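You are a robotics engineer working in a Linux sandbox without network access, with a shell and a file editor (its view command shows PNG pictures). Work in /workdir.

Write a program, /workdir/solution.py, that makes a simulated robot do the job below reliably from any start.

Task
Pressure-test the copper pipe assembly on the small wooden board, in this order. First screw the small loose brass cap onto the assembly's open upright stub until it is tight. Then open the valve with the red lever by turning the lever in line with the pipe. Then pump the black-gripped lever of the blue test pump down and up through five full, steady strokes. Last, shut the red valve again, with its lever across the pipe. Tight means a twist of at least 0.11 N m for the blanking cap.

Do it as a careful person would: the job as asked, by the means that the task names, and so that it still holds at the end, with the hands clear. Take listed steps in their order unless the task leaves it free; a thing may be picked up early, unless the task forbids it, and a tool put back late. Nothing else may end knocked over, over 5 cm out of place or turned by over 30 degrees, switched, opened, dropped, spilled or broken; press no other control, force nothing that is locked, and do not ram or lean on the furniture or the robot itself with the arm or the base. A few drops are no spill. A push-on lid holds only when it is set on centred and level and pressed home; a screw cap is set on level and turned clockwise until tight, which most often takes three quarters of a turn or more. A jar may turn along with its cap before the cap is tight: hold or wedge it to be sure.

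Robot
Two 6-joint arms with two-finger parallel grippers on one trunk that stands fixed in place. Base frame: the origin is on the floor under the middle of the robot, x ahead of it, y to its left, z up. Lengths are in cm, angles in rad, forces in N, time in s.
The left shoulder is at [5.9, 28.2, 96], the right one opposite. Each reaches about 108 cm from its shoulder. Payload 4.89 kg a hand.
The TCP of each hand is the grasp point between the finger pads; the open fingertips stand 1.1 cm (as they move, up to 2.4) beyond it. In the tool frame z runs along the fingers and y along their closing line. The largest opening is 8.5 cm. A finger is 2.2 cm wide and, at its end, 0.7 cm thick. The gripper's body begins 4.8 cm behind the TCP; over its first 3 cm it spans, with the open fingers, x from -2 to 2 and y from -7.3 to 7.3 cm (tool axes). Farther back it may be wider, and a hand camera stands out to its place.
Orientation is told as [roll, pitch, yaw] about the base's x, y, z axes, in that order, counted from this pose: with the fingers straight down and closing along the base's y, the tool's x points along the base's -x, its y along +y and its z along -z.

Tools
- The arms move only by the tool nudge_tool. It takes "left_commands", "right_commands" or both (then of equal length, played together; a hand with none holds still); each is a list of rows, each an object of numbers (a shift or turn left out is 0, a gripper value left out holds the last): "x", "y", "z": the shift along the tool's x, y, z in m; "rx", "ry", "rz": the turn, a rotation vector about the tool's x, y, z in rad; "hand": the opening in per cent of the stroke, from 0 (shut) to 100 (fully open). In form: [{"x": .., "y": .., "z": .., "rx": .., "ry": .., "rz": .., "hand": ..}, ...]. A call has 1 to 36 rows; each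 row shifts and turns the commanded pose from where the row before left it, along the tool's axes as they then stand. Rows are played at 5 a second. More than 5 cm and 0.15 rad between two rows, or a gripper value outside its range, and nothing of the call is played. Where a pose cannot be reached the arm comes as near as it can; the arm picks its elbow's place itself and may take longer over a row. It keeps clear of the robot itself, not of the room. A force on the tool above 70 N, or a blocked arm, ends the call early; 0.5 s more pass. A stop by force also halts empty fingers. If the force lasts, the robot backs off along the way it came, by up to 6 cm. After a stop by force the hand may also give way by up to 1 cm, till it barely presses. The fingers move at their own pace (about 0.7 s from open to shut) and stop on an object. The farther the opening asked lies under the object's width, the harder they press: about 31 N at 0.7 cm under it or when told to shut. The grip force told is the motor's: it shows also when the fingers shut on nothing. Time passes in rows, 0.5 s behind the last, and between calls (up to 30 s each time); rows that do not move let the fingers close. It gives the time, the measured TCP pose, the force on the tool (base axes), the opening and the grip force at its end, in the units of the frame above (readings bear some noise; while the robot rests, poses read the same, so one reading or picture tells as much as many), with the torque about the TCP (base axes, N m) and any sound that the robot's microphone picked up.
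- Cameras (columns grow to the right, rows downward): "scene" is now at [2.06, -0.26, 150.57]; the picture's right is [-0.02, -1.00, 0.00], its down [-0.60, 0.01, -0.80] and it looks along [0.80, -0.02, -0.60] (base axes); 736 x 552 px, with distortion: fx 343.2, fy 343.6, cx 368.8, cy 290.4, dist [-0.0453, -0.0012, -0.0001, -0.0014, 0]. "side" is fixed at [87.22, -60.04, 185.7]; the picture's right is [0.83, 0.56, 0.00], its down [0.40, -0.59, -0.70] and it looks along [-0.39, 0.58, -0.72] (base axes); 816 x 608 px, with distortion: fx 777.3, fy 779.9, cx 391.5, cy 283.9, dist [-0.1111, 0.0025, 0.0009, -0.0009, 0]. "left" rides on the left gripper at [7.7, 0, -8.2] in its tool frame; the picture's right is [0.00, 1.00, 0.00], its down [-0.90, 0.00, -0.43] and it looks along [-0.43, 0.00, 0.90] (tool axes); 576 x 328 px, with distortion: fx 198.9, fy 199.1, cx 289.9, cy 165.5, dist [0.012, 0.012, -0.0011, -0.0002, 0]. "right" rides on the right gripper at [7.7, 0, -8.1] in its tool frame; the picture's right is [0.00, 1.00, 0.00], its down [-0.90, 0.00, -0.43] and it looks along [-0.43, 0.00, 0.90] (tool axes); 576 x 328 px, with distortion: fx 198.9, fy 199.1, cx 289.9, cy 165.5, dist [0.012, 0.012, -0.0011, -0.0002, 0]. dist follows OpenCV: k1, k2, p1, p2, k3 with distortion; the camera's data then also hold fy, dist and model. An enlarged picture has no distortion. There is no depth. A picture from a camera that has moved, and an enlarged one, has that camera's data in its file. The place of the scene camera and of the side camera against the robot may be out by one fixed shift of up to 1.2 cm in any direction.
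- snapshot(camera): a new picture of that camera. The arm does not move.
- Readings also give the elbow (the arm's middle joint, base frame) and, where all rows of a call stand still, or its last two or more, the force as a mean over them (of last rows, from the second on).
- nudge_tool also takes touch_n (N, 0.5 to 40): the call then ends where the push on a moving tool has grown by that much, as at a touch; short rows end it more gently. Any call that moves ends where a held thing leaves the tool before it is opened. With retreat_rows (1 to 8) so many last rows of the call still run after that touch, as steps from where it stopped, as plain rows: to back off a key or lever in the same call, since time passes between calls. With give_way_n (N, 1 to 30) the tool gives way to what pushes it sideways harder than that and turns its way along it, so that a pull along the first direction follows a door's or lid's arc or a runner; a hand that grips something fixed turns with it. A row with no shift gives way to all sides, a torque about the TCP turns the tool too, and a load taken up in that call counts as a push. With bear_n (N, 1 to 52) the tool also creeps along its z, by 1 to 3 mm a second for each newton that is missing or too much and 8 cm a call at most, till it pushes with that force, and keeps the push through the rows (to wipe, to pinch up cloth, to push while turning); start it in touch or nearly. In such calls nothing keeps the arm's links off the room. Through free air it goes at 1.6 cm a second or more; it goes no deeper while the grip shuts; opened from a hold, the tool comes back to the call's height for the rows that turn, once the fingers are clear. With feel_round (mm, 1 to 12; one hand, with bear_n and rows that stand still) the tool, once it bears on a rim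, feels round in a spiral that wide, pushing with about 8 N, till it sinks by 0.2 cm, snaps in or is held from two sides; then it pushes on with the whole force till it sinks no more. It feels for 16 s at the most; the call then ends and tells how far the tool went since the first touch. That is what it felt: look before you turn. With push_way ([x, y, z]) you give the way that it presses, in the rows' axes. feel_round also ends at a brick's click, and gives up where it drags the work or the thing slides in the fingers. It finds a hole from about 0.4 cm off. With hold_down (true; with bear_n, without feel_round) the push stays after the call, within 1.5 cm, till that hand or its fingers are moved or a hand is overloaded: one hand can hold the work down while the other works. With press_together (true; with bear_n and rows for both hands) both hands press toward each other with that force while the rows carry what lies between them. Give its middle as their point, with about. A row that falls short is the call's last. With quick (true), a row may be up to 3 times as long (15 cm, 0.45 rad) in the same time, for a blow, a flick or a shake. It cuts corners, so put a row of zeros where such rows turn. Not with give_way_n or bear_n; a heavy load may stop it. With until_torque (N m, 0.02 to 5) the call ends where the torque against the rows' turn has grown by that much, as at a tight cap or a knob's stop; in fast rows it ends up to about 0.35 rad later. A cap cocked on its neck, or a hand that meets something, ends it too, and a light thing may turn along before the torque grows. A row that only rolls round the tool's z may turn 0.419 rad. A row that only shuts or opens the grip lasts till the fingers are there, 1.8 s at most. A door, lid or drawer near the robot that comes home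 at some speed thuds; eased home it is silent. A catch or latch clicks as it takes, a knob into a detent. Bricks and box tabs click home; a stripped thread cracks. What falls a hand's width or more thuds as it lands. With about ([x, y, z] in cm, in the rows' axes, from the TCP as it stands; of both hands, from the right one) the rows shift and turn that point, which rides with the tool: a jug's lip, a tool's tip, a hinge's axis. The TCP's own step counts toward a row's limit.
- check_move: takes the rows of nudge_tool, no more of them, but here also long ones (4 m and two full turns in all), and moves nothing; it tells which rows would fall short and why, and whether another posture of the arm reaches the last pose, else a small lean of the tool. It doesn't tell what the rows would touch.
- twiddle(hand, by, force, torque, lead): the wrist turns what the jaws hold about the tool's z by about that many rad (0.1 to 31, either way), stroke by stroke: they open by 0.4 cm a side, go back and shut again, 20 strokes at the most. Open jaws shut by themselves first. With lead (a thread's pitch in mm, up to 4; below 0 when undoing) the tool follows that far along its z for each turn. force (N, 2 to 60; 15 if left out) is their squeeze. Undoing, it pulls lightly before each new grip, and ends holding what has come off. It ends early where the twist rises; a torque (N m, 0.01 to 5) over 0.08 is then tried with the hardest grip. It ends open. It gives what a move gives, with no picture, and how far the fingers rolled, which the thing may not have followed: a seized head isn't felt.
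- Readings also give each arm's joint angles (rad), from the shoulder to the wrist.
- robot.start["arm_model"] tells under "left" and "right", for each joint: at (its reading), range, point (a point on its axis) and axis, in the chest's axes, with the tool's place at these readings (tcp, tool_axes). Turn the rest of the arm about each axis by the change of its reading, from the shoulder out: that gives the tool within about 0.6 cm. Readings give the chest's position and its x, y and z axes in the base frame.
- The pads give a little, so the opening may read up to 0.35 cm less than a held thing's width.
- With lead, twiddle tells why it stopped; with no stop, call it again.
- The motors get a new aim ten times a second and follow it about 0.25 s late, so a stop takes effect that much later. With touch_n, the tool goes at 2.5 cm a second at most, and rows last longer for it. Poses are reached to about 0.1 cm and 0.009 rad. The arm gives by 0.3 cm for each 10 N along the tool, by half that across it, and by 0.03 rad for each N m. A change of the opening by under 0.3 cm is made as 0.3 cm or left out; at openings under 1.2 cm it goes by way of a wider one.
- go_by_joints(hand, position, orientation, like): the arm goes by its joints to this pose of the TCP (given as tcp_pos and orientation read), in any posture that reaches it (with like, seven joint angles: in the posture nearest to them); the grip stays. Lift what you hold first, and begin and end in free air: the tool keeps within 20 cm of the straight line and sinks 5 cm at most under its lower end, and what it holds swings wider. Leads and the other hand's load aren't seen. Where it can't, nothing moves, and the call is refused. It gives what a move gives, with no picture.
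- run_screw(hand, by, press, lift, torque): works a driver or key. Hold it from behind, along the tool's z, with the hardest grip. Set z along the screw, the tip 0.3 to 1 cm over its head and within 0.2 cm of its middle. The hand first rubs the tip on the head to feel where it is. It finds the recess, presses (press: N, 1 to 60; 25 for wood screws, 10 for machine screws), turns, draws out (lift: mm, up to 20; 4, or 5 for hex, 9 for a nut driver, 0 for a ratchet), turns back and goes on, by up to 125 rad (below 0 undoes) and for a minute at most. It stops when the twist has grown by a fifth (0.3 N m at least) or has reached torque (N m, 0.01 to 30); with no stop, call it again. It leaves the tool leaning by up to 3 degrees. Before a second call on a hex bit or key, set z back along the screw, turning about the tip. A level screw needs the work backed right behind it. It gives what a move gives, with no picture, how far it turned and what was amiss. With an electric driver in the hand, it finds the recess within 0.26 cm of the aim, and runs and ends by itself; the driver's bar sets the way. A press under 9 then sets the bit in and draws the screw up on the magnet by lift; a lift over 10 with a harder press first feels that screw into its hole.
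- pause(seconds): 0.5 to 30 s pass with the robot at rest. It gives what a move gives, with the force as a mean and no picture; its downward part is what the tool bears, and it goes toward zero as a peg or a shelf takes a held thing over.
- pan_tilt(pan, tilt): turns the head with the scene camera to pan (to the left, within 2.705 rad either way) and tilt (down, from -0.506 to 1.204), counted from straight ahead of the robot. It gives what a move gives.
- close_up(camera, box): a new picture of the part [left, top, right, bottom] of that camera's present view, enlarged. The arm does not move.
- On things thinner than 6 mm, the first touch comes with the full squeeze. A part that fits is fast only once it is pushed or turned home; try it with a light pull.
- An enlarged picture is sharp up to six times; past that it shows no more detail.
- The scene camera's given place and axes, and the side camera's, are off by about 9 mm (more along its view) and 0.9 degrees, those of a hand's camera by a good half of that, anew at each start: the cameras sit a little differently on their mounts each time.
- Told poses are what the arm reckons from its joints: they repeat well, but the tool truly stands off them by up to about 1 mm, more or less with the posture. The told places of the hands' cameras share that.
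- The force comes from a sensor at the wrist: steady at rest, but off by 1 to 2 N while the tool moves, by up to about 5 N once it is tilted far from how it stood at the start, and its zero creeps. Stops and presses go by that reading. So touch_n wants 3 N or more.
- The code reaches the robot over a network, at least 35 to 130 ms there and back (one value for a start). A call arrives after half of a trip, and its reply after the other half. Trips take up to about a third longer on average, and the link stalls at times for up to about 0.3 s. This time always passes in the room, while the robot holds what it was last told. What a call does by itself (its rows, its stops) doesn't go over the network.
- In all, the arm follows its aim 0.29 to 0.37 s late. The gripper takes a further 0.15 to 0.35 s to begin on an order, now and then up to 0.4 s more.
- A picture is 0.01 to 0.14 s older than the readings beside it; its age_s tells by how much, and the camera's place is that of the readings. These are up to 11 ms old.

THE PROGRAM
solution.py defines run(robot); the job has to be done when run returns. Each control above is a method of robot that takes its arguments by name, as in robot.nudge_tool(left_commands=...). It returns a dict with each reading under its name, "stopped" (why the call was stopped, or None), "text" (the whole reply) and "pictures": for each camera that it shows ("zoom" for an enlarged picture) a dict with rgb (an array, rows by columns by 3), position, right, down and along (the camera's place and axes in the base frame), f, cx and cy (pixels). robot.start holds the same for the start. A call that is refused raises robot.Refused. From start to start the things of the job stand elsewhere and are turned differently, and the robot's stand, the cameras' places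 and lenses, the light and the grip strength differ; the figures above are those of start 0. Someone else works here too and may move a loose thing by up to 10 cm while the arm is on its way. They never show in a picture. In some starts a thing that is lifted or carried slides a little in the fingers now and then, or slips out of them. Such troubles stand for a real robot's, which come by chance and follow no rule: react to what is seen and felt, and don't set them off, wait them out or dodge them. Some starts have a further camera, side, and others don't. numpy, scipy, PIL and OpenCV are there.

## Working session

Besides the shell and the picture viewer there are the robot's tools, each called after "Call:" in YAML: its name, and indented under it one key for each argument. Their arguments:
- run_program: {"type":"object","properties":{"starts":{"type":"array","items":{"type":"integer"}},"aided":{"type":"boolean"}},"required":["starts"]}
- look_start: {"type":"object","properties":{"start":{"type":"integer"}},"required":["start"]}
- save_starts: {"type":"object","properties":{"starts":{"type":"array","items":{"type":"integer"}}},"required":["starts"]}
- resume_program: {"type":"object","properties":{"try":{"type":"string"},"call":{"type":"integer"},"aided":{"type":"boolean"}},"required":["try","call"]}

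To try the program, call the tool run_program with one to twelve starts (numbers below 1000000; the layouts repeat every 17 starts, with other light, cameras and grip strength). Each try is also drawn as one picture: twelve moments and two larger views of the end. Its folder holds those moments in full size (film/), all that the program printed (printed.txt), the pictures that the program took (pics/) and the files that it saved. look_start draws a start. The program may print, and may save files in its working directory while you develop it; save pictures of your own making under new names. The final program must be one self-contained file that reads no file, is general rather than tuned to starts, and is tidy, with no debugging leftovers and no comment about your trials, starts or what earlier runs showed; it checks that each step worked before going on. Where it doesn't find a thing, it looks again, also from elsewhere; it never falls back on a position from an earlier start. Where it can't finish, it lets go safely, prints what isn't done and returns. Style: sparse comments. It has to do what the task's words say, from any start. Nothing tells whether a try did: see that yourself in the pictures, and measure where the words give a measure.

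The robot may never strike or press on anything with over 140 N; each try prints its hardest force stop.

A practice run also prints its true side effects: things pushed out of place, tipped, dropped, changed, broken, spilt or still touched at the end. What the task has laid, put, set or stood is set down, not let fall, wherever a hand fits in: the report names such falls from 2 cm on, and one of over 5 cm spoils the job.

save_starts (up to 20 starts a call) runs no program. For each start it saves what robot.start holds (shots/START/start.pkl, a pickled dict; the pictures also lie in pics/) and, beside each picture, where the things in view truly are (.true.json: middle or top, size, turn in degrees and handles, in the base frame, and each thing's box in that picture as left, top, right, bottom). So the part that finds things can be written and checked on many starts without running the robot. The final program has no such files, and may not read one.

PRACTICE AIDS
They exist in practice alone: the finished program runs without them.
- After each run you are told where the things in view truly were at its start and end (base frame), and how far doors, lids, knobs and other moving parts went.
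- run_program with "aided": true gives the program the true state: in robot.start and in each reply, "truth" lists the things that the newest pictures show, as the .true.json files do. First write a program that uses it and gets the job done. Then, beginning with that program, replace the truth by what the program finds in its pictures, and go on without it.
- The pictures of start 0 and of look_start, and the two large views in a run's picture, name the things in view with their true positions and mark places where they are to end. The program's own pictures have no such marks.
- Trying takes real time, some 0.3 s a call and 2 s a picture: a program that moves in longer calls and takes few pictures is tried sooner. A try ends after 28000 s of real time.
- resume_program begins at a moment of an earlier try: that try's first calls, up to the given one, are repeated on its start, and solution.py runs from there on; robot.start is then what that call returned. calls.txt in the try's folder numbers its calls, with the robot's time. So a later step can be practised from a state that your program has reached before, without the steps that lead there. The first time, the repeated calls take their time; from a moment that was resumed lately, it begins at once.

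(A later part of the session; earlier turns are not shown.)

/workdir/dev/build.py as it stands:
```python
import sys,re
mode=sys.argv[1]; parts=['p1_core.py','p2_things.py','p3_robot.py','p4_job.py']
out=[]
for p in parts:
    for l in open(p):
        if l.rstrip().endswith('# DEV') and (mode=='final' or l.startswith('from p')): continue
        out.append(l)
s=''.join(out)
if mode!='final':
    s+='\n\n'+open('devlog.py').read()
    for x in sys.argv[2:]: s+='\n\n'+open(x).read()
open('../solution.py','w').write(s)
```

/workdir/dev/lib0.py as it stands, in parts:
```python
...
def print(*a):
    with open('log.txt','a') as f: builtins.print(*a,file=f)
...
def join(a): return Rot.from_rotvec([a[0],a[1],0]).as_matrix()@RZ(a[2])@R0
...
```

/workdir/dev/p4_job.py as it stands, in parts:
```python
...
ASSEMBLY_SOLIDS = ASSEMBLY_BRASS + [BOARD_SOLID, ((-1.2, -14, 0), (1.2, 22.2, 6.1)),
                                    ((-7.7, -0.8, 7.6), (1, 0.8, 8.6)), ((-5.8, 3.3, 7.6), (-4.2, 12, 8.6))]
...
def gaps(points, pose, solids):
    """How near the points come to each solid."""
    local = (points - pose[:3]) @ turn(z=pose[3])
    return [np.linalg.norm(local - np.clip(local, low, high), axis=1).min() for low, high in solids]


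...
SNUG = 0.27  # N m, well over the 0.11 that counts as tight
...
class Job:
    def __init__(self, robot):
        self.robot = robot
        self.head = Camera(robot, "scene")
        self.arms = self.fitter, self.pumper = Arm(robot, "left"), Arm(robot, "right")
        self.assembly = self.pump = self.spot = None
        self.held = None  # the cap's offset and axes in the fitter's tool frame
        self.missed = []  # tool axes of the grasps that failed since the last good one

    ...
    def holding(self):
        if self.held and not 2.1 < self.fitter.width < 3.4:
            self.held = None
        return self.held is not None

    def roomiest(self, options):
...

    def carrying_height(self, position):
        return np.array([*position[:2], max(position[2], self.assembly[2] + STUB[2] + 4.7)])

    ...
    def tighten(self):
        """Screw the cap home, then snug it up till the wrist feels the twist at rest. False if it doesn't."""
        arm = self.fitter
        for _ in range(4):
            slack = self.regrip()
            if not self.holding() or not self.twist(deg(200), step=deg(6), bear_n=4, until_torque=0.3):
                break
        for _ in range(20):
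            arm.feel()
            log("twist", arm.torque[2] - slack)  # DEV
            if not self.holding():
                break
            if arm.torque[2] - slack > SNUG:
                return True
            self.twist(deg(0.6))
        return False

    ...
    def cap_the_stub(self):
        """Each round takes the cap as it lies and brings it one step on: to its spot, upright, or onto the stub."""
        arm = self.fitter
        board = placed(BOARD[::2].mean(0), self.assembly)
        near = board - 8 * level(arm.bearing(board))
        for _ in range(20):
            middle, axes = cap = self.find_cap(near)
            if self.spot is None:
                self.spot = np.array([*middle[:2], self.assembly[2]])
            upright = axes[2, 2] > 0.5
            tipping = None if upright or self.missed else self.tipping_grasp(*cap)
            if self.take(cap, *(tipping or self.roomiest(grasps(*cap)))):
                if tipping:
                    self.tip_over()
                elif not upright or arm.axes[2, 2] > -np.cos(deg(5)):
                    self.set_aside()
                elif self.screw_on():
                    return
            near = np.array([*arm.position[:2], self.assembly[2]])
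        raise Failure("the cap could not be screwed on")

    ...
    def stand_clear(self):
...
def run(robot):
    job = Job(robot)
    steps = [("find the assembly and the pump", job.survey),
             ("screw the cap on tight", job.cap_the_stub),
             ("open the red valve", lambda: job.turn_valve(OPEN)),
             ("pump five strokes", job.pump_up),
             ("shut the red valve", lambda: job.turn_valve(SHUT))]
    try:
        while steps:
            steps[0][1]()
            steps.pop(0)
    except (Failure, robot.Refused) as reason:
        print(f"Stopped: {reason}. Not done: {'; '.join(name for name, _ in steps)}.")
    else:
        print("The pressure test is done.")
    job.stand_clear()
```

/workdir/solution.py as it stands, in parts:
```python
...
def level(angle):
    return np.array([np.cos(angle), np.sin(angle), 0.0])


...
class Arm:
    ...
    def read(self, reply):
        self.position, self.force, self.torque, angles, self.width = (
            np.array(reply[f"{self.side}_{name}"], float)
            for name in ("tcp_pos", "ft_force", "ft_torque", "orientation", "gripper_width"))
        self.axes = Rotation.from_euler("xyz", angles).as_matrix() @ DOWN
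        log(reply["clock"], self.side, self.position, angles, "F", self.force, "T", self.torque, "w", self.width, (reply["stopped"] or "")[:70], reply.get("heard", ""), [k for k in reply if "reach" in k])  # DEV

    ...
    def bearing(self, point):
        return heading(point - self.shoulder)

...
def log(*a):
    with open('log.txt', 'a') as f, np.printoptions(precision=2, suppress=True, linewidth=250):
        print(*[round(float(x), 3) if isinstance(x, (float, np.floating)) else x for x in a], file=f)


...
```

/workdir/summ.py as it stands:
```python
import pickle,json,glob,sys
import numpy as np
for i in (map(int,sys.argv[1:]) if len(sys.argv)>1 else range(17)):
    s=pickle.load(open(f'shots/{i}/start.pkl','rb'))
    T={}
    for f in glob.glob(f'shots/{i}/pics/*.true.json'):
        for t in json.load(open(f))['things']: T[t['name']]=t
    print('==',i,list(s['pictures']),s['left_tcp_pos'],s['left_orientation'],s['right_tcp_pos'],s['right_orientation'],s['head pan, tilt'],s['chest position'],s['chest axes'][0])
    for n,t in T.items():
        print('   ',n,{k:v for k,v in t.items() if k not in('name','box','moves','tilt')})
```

Call:
run_program:
  starts: [100,101,102,103,104,105,106,107,108,109,110,111]

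```text
start 100: the program ran to its end; ended at 205 s after 140 calls; force stops 0; side effects: none; picture: runs/022_start100/film.png
truly, at the start (base frame, cm): test manifold middle [74.0, 6.5, 95.5], turned -90.0 degrees; test line valve middle [71.7, -2.0, 98.1], turned to 0.0 degrees (shut 0.0, open 90.0); test pump lever middle [71.3, -35.0, 121.9], turned to -0.0 degrees (shut 0.0, open 30.0)
truly, at the end (base frame, cm): test manifold middle [74.0, 6.5, 95.5], turned -90.0 degrees; test line valve middle [71.7, -2.0, 98.1], turned to -0.0 degrees (shut 0.0, open 90.0); test pump lever middle [71.3, -35.0, 121.9], turned to -0.0 degrees (shut 0.0, open 30.0)
truly, parts that move: test line valve turns from 0 (shut) to 90 (open) degrees: 0 at the start, 0 to 90 on the way, -0 at the end; test pump lever turns from 0 (shut) to 30 (open) degrees: -0 at the start, -0 to 30 on the way, -0 at the end; release valve turns from 0 (shut) to 90 (open) degrees: 0 at the start, 0 to 0 on the way, 0 at the end; pipe bender lever turns from 0 (shut) to 130 (open) degrees: 0 at the start, 0 to 0 on the way, 0 at the end; last length of the copper pipe turns from 0 (shut) to 45 (open) degrees: -0 at the start, -0 to -0 on the way, -0 at the end; third length of the copper pipe turns from 0 (shut) to 45 (open) degrees: -0 at the start, -0 to -0 on the way, -0 at the end; second length of the copper pipe turns from 0 (shut) to 45 (open) degrees: -0 at the start, -0 to -0 on the way, -0 at the end; first length of the copper pipe turns from 0 (shut) to 45 (open) degrees: 0 at the start, 0 to 0 on the way, 0 at the end
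The pressure test is done.

start 101: the program ran to its end; ended at 207 s after 140 calls; force stops 0; side effects: none; picture: runs/022_start101/film.png
truly, at the start (base frame, cm): test manifold middle [74.0, 11.5, 95.5], turned -90.0 degrees; test line valve middle [71.7, 3.0, 98.1], turned to 0.0 degrees (shut 0.0, open 90.0); test pump lever middle [71.3, -30.0, 121.9], turned to -0.0 degrees (shut 0.0, open 30.0); pipe bender lever middle [65.6, 43.1, 96.7], turned to 0.0 degrees (shut 0.0, open 130.0); last length of the copper pipe middle [60.0, 33.2, 90.5], turned to 0.0 degrees (shut 0.0, open 45.0); third length of the copper pipe middle [60.0, 39.9, 90.5], turned to 0.0 degrees (shut 0.0, open 45.0); release valve middle [70.0, 10.6, 98.1], turned to 0.0 degrees (shut 0.0, open 90.0); second length of the copper pipe middle [60.0, 41.8, 90.5], turned to 0.0 degrees (shut 0.0, open 45.0); first length of the copper pipe middle [60.0, 43.6, 90.5], turned to 0.0 degrees (shut 0.0, open 45.0); blanking cap middle [61.0, 10.0, 91.2], turned 180.0 degrees; soft copper pipe middle [60.0, 53.9, 90.5], turned -90.0 degrees
truly, at the end (base frame, cm): test manifold middle [74.0, 11.5, 95.5], turned -90.0 degrees; test line valve middle [71.7, 3.0, 98.1], turned to -0.0 degrees (shut 0.0, open 90.0); test pump lever middle [71.3, -30.0, 121.9], turned to -0.0 degrees (shut 0.0, open 30.0)
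truly, parts that move: test line valve turns from 0 (shut) to 90 (open) degrees: 0 at the start, 0 to 90 on the way, -0 at the end; test pump lever turns from 0 (shut) to 30 (open) degrees: -0 at the start, -0 to 30 on the way, -0 at the end; pipe bender lever turns from 0 (shut) to 130 (open) degrees: 0 at the start, 0 to 0 on the way, 0 at the end; last length of the copper pipe turns from 0 (shut) to 45 (open) degrees: 0 at the start, 0 to 0 on the way, 0 at the end; third length of the copper pipe turns from 0 (shut) to 45 (open) degrees: 0 at the start, 0 to 0 on the way, 0 at the end; release valve turns from 0 (shut) to 90 (open) degrees: 0 at the start, 0 to 0 on the way, 0 at the end; second length of the copper pipe turns from 0 (shut) to 45 (open) degrees: 0 at the start, 0 to 0 on the way, 0 at the end; first length of the copper pipe turns from 0 (shut) to 45 (open) degrees: 0 at the start, 0 to 0 on the way, 0 at the end
The pressure test is done.

start 102: the program ran to its end; ended at 209 s after 142 calls; force stops 0; side effects: none; picture: runs/022_start102/film.png
truly, at the start (base frame, cm): test manifold middle [74.0, 11.5, 95.5], turned -90.0 degrees; test line valve middle [71.7, 3.0, 98.1], turned to 0.0 degrees (shut 0.0, open 90.0); test pump lever middle [71.3, -30.0, 121.9], turned to -0.0 degrees (shut 0.0, open 30.0); pipe bender lever middle [65.6, 43.1, 96.7], turned to 0.0 degrees (shut 0.0, open 130.0); release valve middle [70.0, 10.7, 98.1], turned to 0.0 degrees (shut 0.0, open 90.0); blanking cap middle [61.0, 10.0, 91.2], turned -180.0 degrees; last length of the copper pipe middle [60.0, 57.2, 90.5], turned to -0.0 degrees (shut 0.0, open 45.0)
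truly, at the end (base frame, cm): test manifold middle [74.0, 11.5, 95.5], turned -90.0 degrees; test line valve middle [71.7, 3.0, 98.1], turned to -0.0 degrees (shut 0.0, open 90.0); test pump lever middle [71.3, -30.0, 121.9], turned to -0.0 degrees (shut 0.0, open 30.0)
truly, parts that move: test line valve turns from 0 (shut) to 90 (open) degrees: 0 at the start, 0 to 90 on the way, -0 at the end; test pump lever turns from 0 (shut) to 30 (open) degrees: -0 at the start, -0 to 30 on the way, -0 at the end; pipe bender lever turns from 0 (shut) to 130 (open) degrees: 0 at the start, 0 to 0 on the way, 0 at the end; release valve turns from 0 (shut) to 90 (open) degrees: 0 at the start, 0 to 0 on the way, 0 at the end; last length of the copper pipe turns from 0 (shut) to 45 (open) degrees: -0 at the start, -0 to -0 on the way, -0 at the end; spanners drawer slides from 0 (shut) to 360 (open) mm: 0 at the start, 0 to 0 on the way, 0 at the end; third length of the copper pipe turns from 0 (shut) to 45 (open) degrees: -0 at the start, -0 to -0 on the way, -0 at the end
The pressure test is done.

start 103: the program ran to its end; ended at 215 s after 140 calls; force stops 0; side effects: none; picture: runs/022_start103/film.png
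truly, at the start (base frame, cm): test manifold middle [79.0, 6.5, 95.5], turned -90.0 degrees; test line valve middle [76.7, -2.0, 98.1], turned to 0.0 degrees (shut 0.0, open 90.0); test pump lever middle [76.3, -35.0, 121.9], turned to -0.0 degrees (shut 0.0, open 30.0)
truly, at the end (base frame, cm): test manifold middle [79.0, 6.5, 95.5], turned -90.0 degrees; test line valve middle [76.7, -2.0, 98.1], turned to -0.0 degrees (shut 0.0, open 90.0); test pump lever middle [76.3, -35.0, 121.9], turned to -0.0 degrees (shut 0.0, open 30.0)
truly, parts that move: test line valve turns from 0 (shut) to 90 (open) degrees: 0 at the start, 0 to 90 on the way, -0 at the end; test pump lever turns from 0 (shut) to 30 (open) degrees: -0 at the start, -0 to 30 on the way, -0 at the end; release valve turns from 0 (shut) to 90 (open) degrees: 0 at the start, 0 to 0 on the way, 0 at the end; pipe bender lever turns from 0 (shut) to 130 (open) degrees: 0 at the start, 0 to 0 on the way, 0 at the end; spanners drawer slides from 0 (shut) to 360 (open) mm: 0 at the start, 0 to 0 on the way, 0 at the end
The pressure test is done.

start 104: the program ran to its end; ended at 219 s after 140 calls; force stops 0; side effects: none; picture: runs/022_start104/film.png
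truly, at the start (base frame, cm): test manifold middle [74.0, 6.5, 95.5], turned -90.0 degrees; test line valve middle [71.7, -2.0, 98.1], turned to 0.0 degrees (shut 0.0, open 90.0); test pump lever middle [71.3, -35.0, 121.9], turned to -0.0 degrees (shut 0.0, open 30.0); pipe bender lever middle [65.6, 38.1, 96.7], turned to 0.0 degrees (shut 0.0, open 130.0); release valve middle [70.0, 5.6, 98.1], turned to 0.0 degrees (shut 0.0, open 90.0); blanking cap middle [61.0, 5.0, 91.2], turned 180.0 degrees
truly, at the end (base frame, cm): test manifold middle [74.0, 6.5, 95.5], turned -90.0 degrees; test line valve middle [71.7, -2.0, 98.1], turned to -0.0 degrees (shut 0.0, open 90.0); test pump lever middle [71.3, -35.0, 121.9], turned to -0.0 degrees (shut 0.0, open 30.0)
truly, parts that move: test line valve turns from 0 (shut) to 90 (open) degrees: 0 at the start, 0 to 90 on the way, -0 at the end; test pump lever turns from 0 (shut) to 30 (open) degrees: -0 at the start, -0 to 30 on the way, -0 at the end; pipe bender lever turns from 0 (shut) to 130 (open) degrees: 0 at the start, 0 to 0 on the way, 0 at the end; release valve turns from 0 (shut) to 90 (open) degrees: 0 at the start, 0 to 0 on the way, 0 at the end; spanners drawer slides from 0 (shut) to 360 (open) mm: 0 at the start, 0 to 0 on the way, 0 at the end
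The pressure test is done.

start 105: the program ran to its end; ended at 212 s after 140 calls; force stops 0; side effects: none; picture: runs/022_start105/film.png
truly, at the start (base frame, cm): test manifold middle [79.0, 6.5, 95.5], turned -90.0 degrees; test line valve middle [76.7, -2.0, 98.1], turned to 0.0 degrees (shut 0.0, open 90.0); test pump lever middle [76.3, -35.0, 121.9], turned to -0.0 degrees (shut 0.0, open 30.0)
truly, at the end (base frame, cm): test manifold middle [79.0, 6.5, 95.5], turned -90.0 degrees; test line valve middle [76.7, -2.0, 98.1], turned to -0.0 degrees (shut 0.0, open 90.0); test pump lever middle [76.3, -35.0, 121.9], turned to -0.0 degrees (shut 0.0, open 30.0)
truly, parts that move: test line valve turns from 0 (shut) to 90 (open) degrees: 0 at the start, 0 to 90 on the way, -0 at the end; test pump lever turns from 0 (shut) to 30 (open) degrees: -0 at the start, -0 to 30 on the way, -0 at the end; release valve turns from 0 (shut) to 90 (open) degrees: 0 at the start, 0 to 0 on the way, 0 at the end; pipe bender lever turns from 0 (shut) to 130 (open) degrees: 0 at the start, 0 to 0 on the way, 0 at the end; spanners drawer slides from 0 (shut) to 360 (open) mm: 0 at the start, 0 to 0 on the way, 0 at the end
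The pressure test is done.

start 106: the program ran to its end; ended at 216 s after 140 calls; force stops 0; side effects: none; picture: runs/022_start106/film.png
truly, at the start (base frame, cm): test manifold middle [79.0, 16.5, 95.5], turned -90.0 degrees; test line valve middle [76.7, 8.0, 98.1], turned to 0.0 degrees (shut 0.0, open 90.0); test pump lever middle [76.3, -25.0, 121.9], turned to -0.0 degrees (shut 0.0, open 30.0)
truly, at the end (base frame, cm): test manifold middle [79.0, 16.5, 95.5], turned -90.0 degrees; test line valve middle [76.7, 8.0, 98.1], turned to -0.0 degrees (shut 0.0, open 90.0); test pump lever middle [76.3, -25.0, 121.9], turned to -0.0 degrees (shut 0.0, open 30.0)
truly, parts that move: test line valve turns from 0 (shut) to 90 (open) degrees: 0 at the start, 0 to 90 on the way, -0 at the end; test pump lever turns from 0 (shut) to 30 (open) degrees: -0 at the start, -0 to 30 on the way, -0 at the end; release valve turns from 0 (shut) to 90 (open) degrees: 0 at the start, 0 to 0 on the way, 0 at the end; pipe bender lever turns from 0 (shut) to 130 (open) degrees: 0 at the start, 0 to 0 on the way, 0 at the end; spanners drawer slides from 0 (shut) to 360 (open) mm: 0 at the start, 0 to 0 on the way, 0 at the end
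The pressure test is done.

start 107: the program ran to its end; ended at 371 s after 236 calls; force stops 0; side effects: none; picture: runs/022_start107/film.png
truly, at the start (base frame, cm): test manifold middle [74.0, 11.5, 95.5], turned -90.0 degrees; test line valve middle [71.7, 3.0, 98.1], turned to 0.0 degrees (shut 0.0, open 90.0); test pump lever middle [71.3, -30.0, 121.9], turned to -0.0 degrees (shut 0.0, open 30.0); pipe bender lever middle [65.6, 43.1, 96.7], turned to 0.0 degrees (shut 0.0, open 130.0); release valve middle [70.0, 10.6, 98.1], turned to 0.0 degrees (shut 0.0, open 90.0); blanking cap middle [61.0, 10.0, 91.2], turned 180.0 degrees
truly, at the end (base frame, cm): test manifold middle [74.0, 11.5, 95.5], turned -90.0 degrees; test line valve middle [71.7, 3.0, 98.1], turned to -0.0 degrees (shut 0.0, open 90.0); test pump lever middle [71.3, -30.0, 121.9], turned to -0.0 degrees (shut 0.0, open 30.0)
truly, parts that move: test line valve turns from 0 (shut) to 90 (open) degrees: 0 at the start, 0 to 90 on the way, -0 at the end; test pump lever turns from 0 (shut) to 30 (open) degrees: -0 at the start, -0 to 30 on the way, -0 at the end; pipe bender lever turns from 0 (shut) to 130 (open) degrees: 0 at the start, 0 to 0 on the way, 0 at the end; release valve turns from 0 (shut) to 90 (open) degrees: 0 at the start, 0 to 0 on the way, 0 at the end; spanners drawer slides from 0 (shut) to 360 (open) mm: 0 at the start, 0 to 0 on the way, 0 at the end
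The pressure test is done.

start 108: the program ran to its end; ended at 212 s after 140 calls; force stops 0; side effects: none; picture: runs/022_start108/film.png
truly, at the start (base frame, cm): test manifold middle [74.0, 11.5, 95.5], turned -90.0 degrees; test line valve middle [71.7, 3.0, 98.1], turned to 0.0 degrees (shut 0.0, open 90.0); test pump lever middle [71.3, -30.0, 121.9], turned to -0.0 degrees (shut 0.0, open 30.0); pipe bender lever middle [65.6, 43.1, 96.7], turned to 0.0 degrees (shut 0.0, open 130.0); release valve middle [70.0, 10.6, 98.1], turned to 0.0 degrees (shut 0.0, open 90.0); blanking cap middle [61.0, 10.0, 91.2], turned 180.0 degrees
truly, at the end (base frame, cm): test manifold middle [74.0, 11.5, 95.5], turned -90.0 degrees; test line valve middle [71.7, 3.0, 98.1], turned to -0.0 degrees (shut 0.0, open 90.0); test pump lever middle [71.3, -30.0, 121.9], turned to -0.0 degrees (shut 0.0, open 30.0)
truly, parts that move: test line valve turns from 0 (shut) to 90 (open) degrees: 0 at the start, 0 to 90 on the way, -0 at the end; test pump lever turns from 0 (shut) to 30 (open) degrees: -0 at the start, -0 to 30 on the way, -0 at the end; pipe bender lever turns from 0 (shut) to 130 (open) degrees: 0 at the start, 0 to 0 on the way, 0 at the end; release valve turns from 0 (shut) to 90 (open) degrees: 0 at the start, 0 to 0 on the way, 0 at the end; spanners drawer slides from 0 (shut) to 360 (open) mm: 0 at the start, 0 to 0 on the way, 0 at the end
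The pressure test is done.

start 109: the program ran to its end; ended at 217 s after 140 calls; force stops 0; side effects: none; picture: runs/022_start109/film.png
truly, at the start (base frame, cm): test manifold middle [74.0, 11.5, 95.5], turned -90.0 degrees; test line valve middle [71.7, 3.0, 98.1], turned to 0.0 degrees (shut 0.0, open 90.0); test pump lever middle [71.3, -30.0, 121.9], turned to -0.0 degrees (shut 0.0, open 30.0); pipe bender lever middle [65.6, 43.1, 96.7], turned to 0.0 degrees (shut 0.0, open 130.0); release valve middle [70.0, 10.6, 98.1], turned to 0.0 degrees (shut 0.0, open 90.0); last length of the copper pipe middle [60.0, 42.4, 90.5], turned to -0.0 degrees (shut 0.0, open 45.0); blanking cap middle [61.0, 10.0, 91.2], turned 180.0 degrees; third length of the copper pipe middle [60.0, 49.1, 90.5], turned to -0.0 degrees (shut 0.0, open 45.0); second length of the copper pipe middle [60.0, 51.0, 90.5], turned to -0.0 degrees (shut 0.0, open 45.0); first length of the copper pipe middle [60.0, 52.8, 90.5], turned to 0.0 degrees (shut 0.0, open 45.0)
truly, at the end (base frame, cm): test manifold middle [74.0, 11.5, 95.5], turned -90.0 degrees; test line valve middle [71.7, 3.0, 98.1], turned to -0.0 degrees (shut 0.0, open 90.0); test pump lever middle [71.3, -30.0, 121.9], turned to -0.0 degrees (shut 0.0, open 30.0)
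truly, parts that move: test line valve turns from 0 (shut) to 90 (open) degrees: 0 at the start, 0 to 90 on the way, -0 at the end; test pump lever turns from 0 (shut) to 30 (open) degrees: -0 at the start, -0 to 30 on the way, -0 at the end; pipe bender lever turns from 0 (shut) to 130 (open) degrees: 0 at the start, 0 to 0 on the way, 0 at the end; release valve turns from 0 (shut) to 90 (open) degrees: 0 at the start, 0 to 0 on the way, 0 at the end; last length of the copper pipe turns from 0 (shut) to 45 (open) degrees: -0 at the start, -0 to -0 on the way, -0 at the end; third length of the copper pipe turns from 0 (shut) to 45 (open) degrees: -0 at the start, -0 to -0 on the way, -0 at the end; second length of the copper pipe turns from 0 (shut) to 45 (open) degrees: -0 at the start, -0 to -0 on the way, -0 at the end; first length of the copper pipe turns from 0 (shut) to 45 (open) degrees: 0 at the start, 0 to 0 on the way, 0 at the end
The pressure test is done.

start 110: the program ran to its end; ended at 220 s after 140 calls; force stops 0; side effects: none; picture: runs/022_start110/film.png
truly, at the start (base frame, cm): test manifold middle [79.0, 6.5, 95.5], turned -90.0 degrees; test line valve middle [76.7, -2.0, 98.1], turned to 0.0 degrees (shut 0.0, open 90.0); test pump lever middle [76.3, -35.0, 121.9], turned to -0.0 degrees (shut 0.0, open 30.0)
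truly, at the end (base frame, cm): test manifold middle [79.0, 6.5, 95.5], turned -90.0 degrees; test line valve middle [76.7, -2.0, 98.1], turned to -0.0 degrees (shut 0.0, open 90.0); test pump lever middle [76.3, -35.0, 121.9], turned to -0.0 degrees (shut 0.0, open 30.0)
truly, parts that move: test line valve turns from 0 (shut) to 90 (open) degrees: 0 at the start, 0 to 90 on the way, -0 at the end; test pump lever turns from 0 (shut) to 30 (open) degrees: -0 at the start, -0 to 30 on the way, -0 at the end; release valve turns from 0 (shut) to 90 (open) degrees: 0 at the start, 0 to 0 on the way, 0 at the end; pipe bender lever turns from 0 (shut) to 130 (open) degrees: 0 at the start, 0 to 0 on the way, 0 at the end; spanners drawer slides from 0 (shut) to 360 (open) mm: 0 at the start, 0 to 0 on the way, 0 at the end; last length of the copper pipe turns from 0 (shut) to 45 (open) degrees: -0 at the start, -0 to -0 on the way, -0 at the end; third length of the copper pipe turns from 0 (shut) to 45 (open) degrees: -0 at the start, -0 to -0 on the way, -0 at the end; second length of the copper pipe turns from 0 (shut) to 45 (open) degrees: -0 at the start, -0 to -0 on the way, -0 at the end
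The pressure test is done.

start 111: the program ran to its end; ended at 207 s after 140 calls; force stops 0; side effects: none; picture: runs/022_start111/film.png
truly, at the start (base frame, cm): test manifold middle [74.0, 11.5, 95.5], turned -90.0 degrees; test line valve middle [71.7, 3.0, 98.1], turned to 0.0 degrees (shut 0.0, open 90.0); test pump lever middle [71.3, -30.0, 121.9], turned to -0.0 degrees (shut 0.0, open 30.0)
truly, at the end (base frame, cm): test manifold middle [74.0, 11.5, 95.5], turned -90.0 degrees; test line valve middle [71.7, 3.0, 98.1], turned to -0.0 degrees (shut 0.0, open 90.0); test pump lever middle [71.3, -30.0, 121.9], turned to -0.0 degrees (shut 0.0, open 30.0)
truly, parts that move: test line valve turns from 0 (shut) to 90 (open) degrees: 0 at the start, 0 to 90 on the way, -0 at the end; test pump lever turns from 0 (shut) to 30 (open) degrees: -0 at the start, -0 to 30 on the way, -0 at the end; release valve turns from 0 (shut) to 90 (open) degrees: 0 at the start, 0 to 0 on the way, 0 at the end; pipe bender lever turns from 0 (shut) to 130 (open) degrees: 0 at the start, 0 to 0 on the way, 0 at the end; last length of the copper pipe turns from 0 (shut) to 45 (open) degrees: -0 at the start, -0 to -0 on the way, -0 at the end; spanners drawer slides from 0 (shut) to 360 (open) mm: 0 at the start, 0 to 0 on the way, 0 at the end; third length of the copper pipe turns from 0 (shut) to 45 (open) degrees: 0 at the start, 0 to 0 on the way, 0 at the end; second length of the copper pipe turns from 0 (shut) to 45 (open) degrees: -0 at the start, -0 to -0 on the way, -0 at the end
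The pressure test is done.
```

```bash
cd /workdir/dev; python summ.py ../runs/022_* | cut -c1-900; grep -h -E '^(miss|needle)' ../runs/022_start10[01]/log.txt | tr '\n' ';'
```

```text
== ../runs/022_start100
U(-13.9,7.0,1.2) ok held 0.753[ 0.27 -0.09  1.39] touch True [-0.12 -0.05 -0.06] T-0.15 T0.16 T0.46 seated 0.907 V-0.1 V90.1 V90.2 V0.0
== ../runs/022_start101
U(-13.9,7.0,1.2) ok held 0.678[-0.07 -0.03  1.31] touch True [-0.01 -0.    0.04] T-0.07 T0.21 T0.59 seated 0.819 V0.1 V90.7 V90.8 V-0.1
== ../runs/022_start102
U(-14.0,7.0,1.2) ok held 0.691[-0.12 -0.01  1.97] touch True [0.03 0.01 0.06] T-0.11 T0.16 T0.26 T0.54 seated 0.844 V-0.1 V90.3 V90.3 V-0.1
== ../runs/022_start103
U(-13.9,7.0,1.2) ok held 0.754[ 0.05 -0.12  1.28] touch True [-0.04 -0.    0.19] T-0.07 T0.19 T0.57 seated 0.743 V0.2 V90.3 V90.2 V-0.1
== ../runs/022_start104
U(-14.0,7.1,1.2) ok held 0.669[-0.17 -0.02  1.34] touch True [-0.05 -0.02  0.02] T-0.12 T0.24 T0.5 seated 0.818 V0.2 V89.7 V90.0 V-0.3
== ../runs/022_start105
U(-13.9,7.0,1.2) ok held 0.62[-0.24  0.08  1.35] touch True [0.09 0.12 0.01] T-0.08 T0.14 T0.39 seated 0.917 V-0.0 V91.0 V90.9 V0.2
== ../runs/022_start106
U(-13.9,7.1,1.2) ok held 0.654[-0.09 -0.09  1.31] touch True [-0.05 -0.05  0.02] T-0.03 T0.27 T0.47 seated 0.81 V-0.2 V90.4 V90.3 V-0.2
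== ../runs/022_start107
U(-13.9,7.0,1.2) ok SLIP[-14.  10.  16.] I(-9.5,3.5,1.2) ok I(-13.8,7.1,1.2) ok L-62(-13.3,7.8,1.4) ok L161(-13.7,7.0,1.4) ok U(-13.9,7.0,1.2) ok held 0.796[ 0.18 -0.13  1.36] touch True [-0.07 -0.07  0.11] T-0.09 T0.17 T0.46 seated 0.802 V0.1 V89.5 V89.5 V-0.2
== ../runs/022_start108
U(-13.9,7.0,1.2) ok held 0.716[ 0.1  -0.18  1.33] touch True [-0.16 -0.03  0.02] T0.03 T0.19 T0.4 seated 0.85 V0.3 V90.6 V90.5 V0.0
== ../runs/022_start109
U(-14.0,7.0,1.2) ok held 0.617[-0.06  0.13  1.26] touch True [0.09 0.1  0.07] T-0.01 T0.2 T0.43 seated 0.753 V-0.2 V90.2 V90.2 V-0.2
== ../runs/022_start110
U(-14.0,7.0,1.2) ok held 0.652[ 0.06 -0.1   1.27] touch True [-0.09  0.01 -0.01] T-0.04 T0.27 T0.41 seated 0.766 V-0.3 V89.9 V90.0 V-0.3
== ../runs/022_start111
U(-13.9,7.1,1.2) ok held 0.755[ 0.15 -0.15  1.29] touch True [-0.13 -0.09  0.03] T-0.04 T0.18 T0.5 seated 0.761 V0.1 V90.9 V90.4 V0.1
needle 421 [ 0.55 -0.71];miss 0.156;miss 0.123;miss 0.174;miss 0.15;miss 0.202;miss 0.165;miss 0.211;miss 0.226;miss 0.246;miss 0.236;needle 454 [0.93 0.3 ];needle 392 [ 0.58 -0.67];miss 0.218;miss 0.154;miss 0.246;miss 0.187;miss 0.262;miss 0.22;miss 0.272;miss 0.247;miss 0.325;miss 0.253;needle 421 [0.96 0.35];
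```

View /workdir/runs/022_start101/film.png

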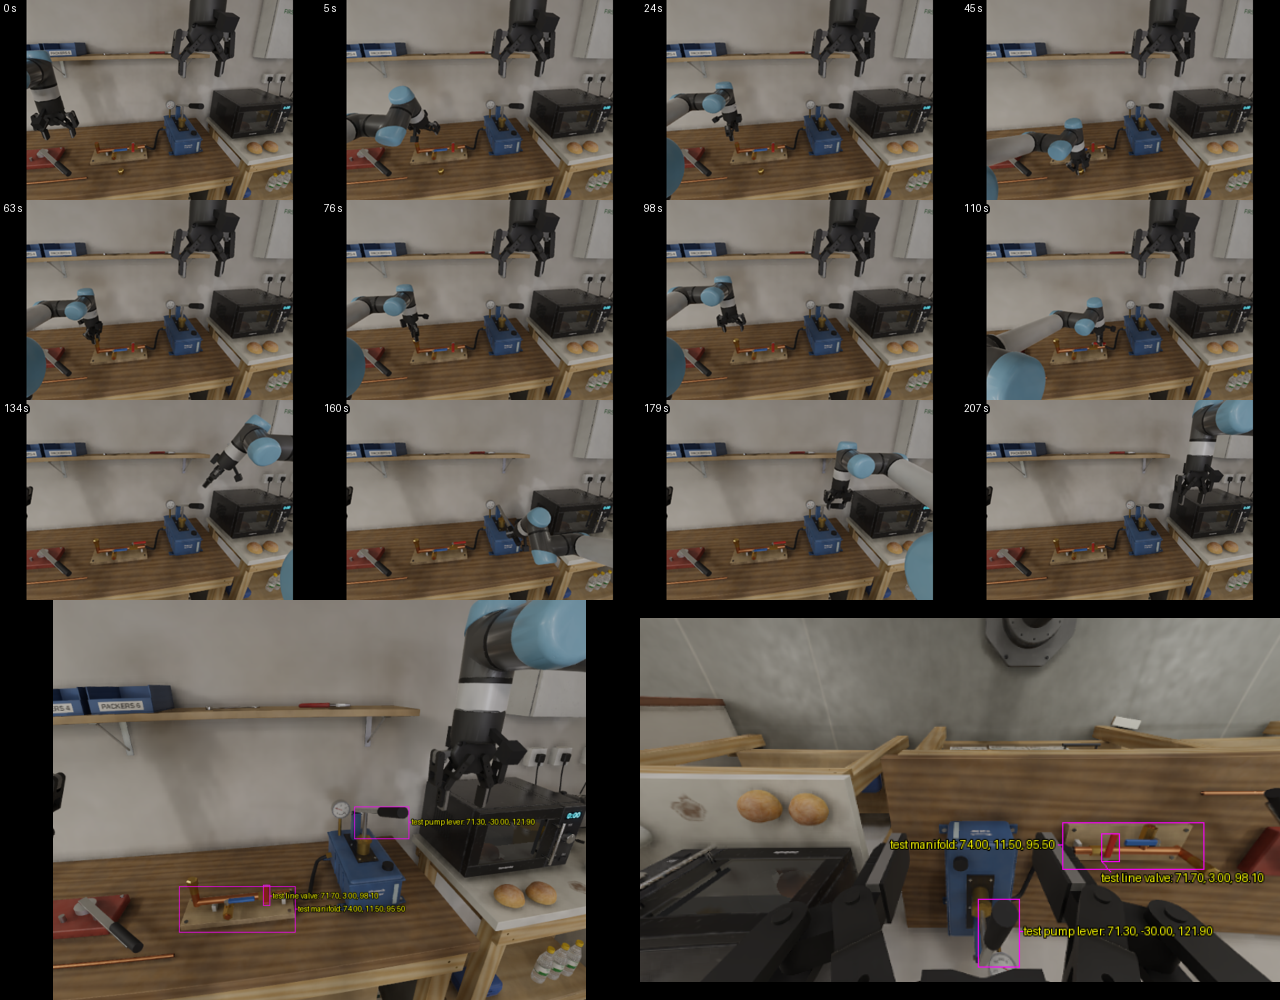

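```bash
cd /workdir/dev; sed -n '40,75p' ../runs/022_start107/calls.txt | cut -c1-220; ls ../runs/022_start107/ ../runs/022_start107/pics | head -40 | tr '\n' ' '
```

```text
40 49.6 s pause
41 51.3 s nudge_tool
42 52.4 s nudge_tool
43 53.2 s nudge_tool
44 55.9 s nudge_tool
45 57.0 s pause
46 57.0 s snapshot
47 57.1 s close_up
48 58.4 s check_move
49 60.6 s nudge_tool
50 61.7 s pause
51 65.6 s nudge_tool
52 66.6 s pause
53 66.7 s snapshot
54 66.8 s close_up
55 70.3 s nudge_tool
56 72.1 s nudge_tool
57 72.2 s check_move
58 76.7 s nudge_tool
59 78.7 s nudge_tool
60 79.7 s pause
61 81.0 s nudge_tool
62 82.1 s nudge_tool
63 83.3 s nudge_tool
64 85.6 s nudge_tool
65 86.7 s pause
66 86.7 s snapshot
67 86.8 s close_up
68 89.2 s nudge_tool
69 90.3 s pause
70 94.0 s nudge_tool
71 95.0 s pause
72 95.1 s snapshot
73 95.2 s close_up
74 98.7 s nudge_tool
75 100.6 s nudge_tool
../runs/022_start107/: 01_see.pkl 02_see.pkl 03_see.pkl 04_see.pkl 05_see.pkl 06_see.pkl 07_see.pkl 08_see.pkl 09_see.pkl 10_see.pkl 11_see.pkl 12_see.pkl 13_held.pkl 14_gauge.pkl 15_gauge.pkl calls.txt film film.png log.txt pics printed.txt solution.py  ../runs/022_start107/pics: 000_left.json 000_left.png 000_right.json 000_right.png 000_scene.json 000_scene.png 000_side.json 000_side.png 001_scene.json 001_scene.png 002_scene.json 002_scene.png 005_left.json 005_left.png 009_left.json 
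```

```bash
cd /workdir/dev; python - <<'E'
s=open('p4_job.py').read()
def rep(a,b):
    global s
    assert s.count(a)==1,(s.count(a),a)
    s=s.replace(a,b)
rep('''        if self.held and not 2.1 < self.fitter.width < 3.4:
            self.held = None
''','''        if self.held and not 2.1 < self.fitter.width < 3.4:
            print("The cap is out of the fingers.")
            self.held = None
''')
rep('''            log("twist", arm.torque[2] - slack)  # DEV
            if not self.holding():
                break
            if arm.torque[2] - slack > SNUG:
                return True
''','''            torque = arm.torque[2] - slack
            log("twist", torque)  # DEV
            if not self.holding():
                break
            if torque > SNUG:
                print(f"The cap bears a twist of {torque:.2f} N m.")
                return True
''')
rep('''                self.spot = np.array([*middle[:2], self.assembly[2]])
''','''                self.spot = self.clear_spot(middle)
''')
rep('''    def carrying_height(self, position):''','''    def clear_spot(self, point):
        """The place on the bench at a point, or as much nearer the robot as the hand needs to work there."""
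        spot = np.array([*point[:2], self.assembly[2]])
        while min(gaps(spot[None], self.assembly, ASSEMBLY_SOLIDS)) < 6.5:
            spot = spot - level(self.fitter.bearing(spot))
        return spot

    def carrying_height(self, position):''')
rep('''        self.assembly = self.pump = self.spot = None
''','''        self.assembly = self.pump = None
        self.spot = None  # where the cap is set down to be turned over or gripped anew
''')
rep('''    try:
        while steps:
            steps[0][1]()
            steps.pop(0)
    except (Failure, robot.Refused) as reason:
        print(f"Stopped: {reason}. Not done: {'; '.join(name for name, _ in steps)}.")
    else:
        print("The pressure test is done.")
    job.stand_clear()''','''    for index, (name, step) in enumerate(steps):
        try:
            step()
        except Exception as reason:
            print(f"Stopped: {reason}. Not done: {'; '.join(left for left, _ in steps[index:])}.")
            break
        print(f"Done: {name}.")
    job.stand_clear()''')
open('p4_job.py','w').write(s)
E
python build.py final; cd ..; awk 'length>120{print FILENAME": "FNR": "length}' solution.py; python -m pyflakes solution.py 2>&1 | head; python -m pycodestyle --max-line-length=120 solution.py 2>&1 | head; grep -n -E 'log\(|keep\(|DEV' solution.py; wc solution.py; grep -c -E '"""|#' solution.py
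```

```text
solution.py: 283: 121
solution.py: 790: 121
python3.13: No module named pyflakes
python3.13: No module named pycodestyle
65:    r, g, b = np.moveaxis(np.log(rgb + 4), -1, 0)
70:    return -60 * np.log(rgb.max(-1) + 15)
323:    pixels, brightness = view.project(corners).astype(np.float32), np.log(view.rgb.sum(-1) + 10)
 1100  6158 51245 solution.py
76
```

```bash
cd /workdir; grep -n -B1 -E '"""|#' solution.py | grep -v '^--' | cut -c1-140 | grep -v -E '^[0-9]+-\s*$'
```

```text
1:"""Pressure-test the pipe assembly: cap the stub, open the red valve, pump five strokes, shut the valve.
4-simple solids to the pictures; the same fit corrects the mounts of the hand cameras.
5:"""
17:# ---------------------------------------------------------------- geometry
54:# ---------------------------------------------------------------- pictures
73-class View:
74:    """A picture and its camera. mount is the camera's correction: a shift and a turn in its own axes."""
112-    def scale(self, point):
113:        """Pixels to the cm at a point."""
127:# ---------------------------------------------------------------- outline fitting
128:# A model maps its parameters to convex parts: (corners, cue). A cue is high inside the part; None means any edge.
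130-def outline(view, corners, spacing):
131:    """Points along a convex part's outline: the two corners and the share between them, and the outward normal."""
145-def find_edges(view, parts, reach):
146:    """For points on the parts' outlines, the best edge within reach (cm) across the outline."""
173-def fit(model, guess, spread, views, reaches, calibrate=False):
174:    """Fit a model's outlines to the views. Returns its parameters and, by view and part, the share that matches.
177-    share is corrected too.
178:    """
209:# ---------------------------------------------------------------- the things
210:# Assembly: origin on the bench under the red lever's pivot, y toward the stub. Pose: x, y, z, yaw, lever angle.
211:# Pump: origin on the bench under the lever's pivot, the lever toward -x. Pose: x, y, z, yaw.
212:# Cap: origin in its middle, z toward its closed end, x toward a corner.
249-def blobs(mask, least):
250:    """The middles and areas of a mask's patches, the largest first."""
256-def covers(view, corners):
257:    """The area in pixels that a convex part takes up."""
269-def find_assembly(view):
270:    """A red and a blue lever at the right distance from each other, on a board of the right size."""
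293-def find_pump(view, bench):
294:    """A blue tank that stands on the bench, with a dark grip over one end."""
313-def brass_mask(view):
314:    """What is clearly yellower than the wood round it."""
321-def patchiness(view, corners):
322:    """How uneven the brightness is within the cap's faces. This tells its chamfered end from its open one."""
334-def fit_cap(view, middle, axes, spread):
335:    """Fit the cap from a guess. Returns a score of at most 1, its middle and its axes."""
352:# ---------------------------------------------------------------- the robot
368-def attitude(yaw, lean=0.0, toward=0.0):
369:    """Tool axes: the fingers down and turned by yaw, then the wrist leant toward a heading."""
373-def leaning(axis):
374:    """The shortest turn from upright to an axis, as a rotation vector."""
392-    def zoom(self, points, photo=None):
393:        """An enlarged picture that takes in the points."""
402-class Arm:
403:    """An arm's readings and its aim: the pose it was last told, from which the next rows count."""
422-    def settle(self):
423:        """In free air the arm rests at its aim, give or take friction: average the readings into it."""
430-    def lose_aim(self):
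431:        """After a stop or a press, the aim is known only roughly."""
443-    def path(self, waypoints, step=4.0):
444:        """Straight legs from the aim through the waypoints; the wrist rolls the way that keeps it in its range."""
463-    def play(self, poses, hand=None, **options):
464:        """Go through the poses. False if the call was stopped or fell short."""
481-    def travel(self, position, axes, hand=None):
482:        """Go to a pose in free air, rising first if it lies higher."""
501-    def face(self, target, distance, yaw=0.0, lean=deg(10), swing=0.0):
502:        """Bring the camera to a distance from a target. Yaw and the lean's swing count from the arm's bearing."""
512:# ---------------------------------------------------------------- room for the hand
532-def gaps(points, pose, solids):
533:    """How near the points come to each solid."""
538:# ---------------------------------------------------------------- the job
542-THREAD_START, SEATED = 1.65, 1.2
543:SNUG = 0.27  # N m, well over the 0.11 that counts as tight
551-def flats(axes):
552:    """A yaw at which the jaws lie flat on a resting cap, and the step to the next such yaw."""
556-def same_cap(first, second):
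557:    """Whether two sightings (middle, axes) agree."""
562-def grasp(middle, axes, yaw, lean):
563:    """The hand round a resting cap, as deep as the fingertips can go."""
569-def grasps(middle, axes):
570:    """Grasps with their costs: square from above, or for cramped places leaning, skewed or off-centre."""
576-        position, tool = grasp(middle, axes, first + yaw + skew, lean)
577:        # Held with the camera over its closed end, a lying cap is hard to turn toward the robot.
588-        self.assembly = self.pump = None
589:        self.spot = None  # where the cap is set down to be turned over or gripped anew
590:        self.held = None  # the cap's offset and axes in the fitter's tool frame
591:        self.missed = []  # tool axes of the grasps that failed since the last good one
593:    # ------------------------------------------------------------ finding things
617-        self.pump[:3] += self.assembly[:3] - rough[:3]
618:        # The measured assembly is the landmark that corrects the head camera's mount.
621-    def measure_assembly(self, pose):
622:        """Fit the assembly from all round and from close over the stub, which also calibrates the hand camera."""
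646-    def resting_places(self, view, pixel):
647:        """Where a cap that shows at this pixel may rest: on the bench, the board or the stub."""
658-    def loose_brass(self, view, near):
659:        """Pixels of cap-sized brass patches that are no part of the fittings, the nearest first."""
674-    def see_cap(self, camera, near):
675:        """The cap's middle and axes, whichever way up it lies; None if this camera doesn't show it."""
711-    def look_at_held_cap(self):
712:        """Update where the cap sits between the fingers. False if it doesn't show there."""
725:    # ------------------------------------------------------------ handling the cap
733-    def roomiest(self, options):
734:        """Of the (cost, position, axes) options, the cheapest that leaves the hand room and is in reach."""
750-    def clear_spot(self, point):
751:        """The place on the bench at a point, or as much nearer the robot as the hand needs to work there."""
760-    def take(self, cap, position, axes):
761:        """Grip the cap at this pose, if a last look from close by shows it unmoved. False if it isn't held."""
786-    def put_down(self, tools):
787:        """Set the held cap on its spot on the bench with one of the (cost, tool axes), and let go."""
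803-    def set_aside(self):
804:        """Put the held cap down the same way up; one on its side with the closed end toward the robot."""
818-    def tipping_grasp(self, middle, axes):
819:        """The grasp from which tip_over brings the closed end a quarter turn up; None if the cap lies badly for it."""
830-    def set_on_stub(self):
831:        """Carry the cap over the stub, see how it sits in the fingers, and lower it level till it touches."""
852-    def twist(self, angle, step=deg(8), **options):
853:        """Turn the held cap clockwise about its axis. False if the turn was stopped."""
859-    def on_thread(self):
860:        """Pull lightly at the cap, and come back."""
869-    def regrip(self):
870:        """Let go of the cap on the stub, wind the wrist back by whole flats, and grip it again."""
883-    def start_thread(self):
884:        """Give the cap that rests on the stub its first turn. One that binds this early is crossed: wind it back."""
894-    def tighten(self):
895:        """Screw the cap home, then snug it up till the wrist feels the twist at rest. False if it doesn't."""
924-    def screw_on(self):
925:        """Screw the held, upright cap onto the stub. False unless it is then both felt and seen to be home."""
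934-    def cap_the_stub(self):
935:        """Each round takes the cap as it lies and brings it one step on: to its spot, upright, or onto the stub."""
955:    # ------------------------------------------------------------ the valve
957-    def lever_pose(self, angle, aside=0.0, back=0.0):
958:        """The hand astride the red lever."""
1002:    # ------------------------------------------------------------ the pump
1022-    def handle_pose(self, angle, back=0.0):
1023:        """The hand on the pump's grip, with the lever pressed down by an angle."""
1029-    def half_stroke(self, start, end):
1030:        """One smooth sweep of the lever. False if the hand lost the grip or didn't get there."""
1037-    def needle(self):
1038:        """Where the gauge's red needle shows, in cm across the view; None if it doesn't."""
1046-    def work_handle(self, wanted):
1047:        """Take the grip, make up to so many strokes and let go at the top. Returns how many were made."""
1075:    # ------------------------------------------------------------ the end
```

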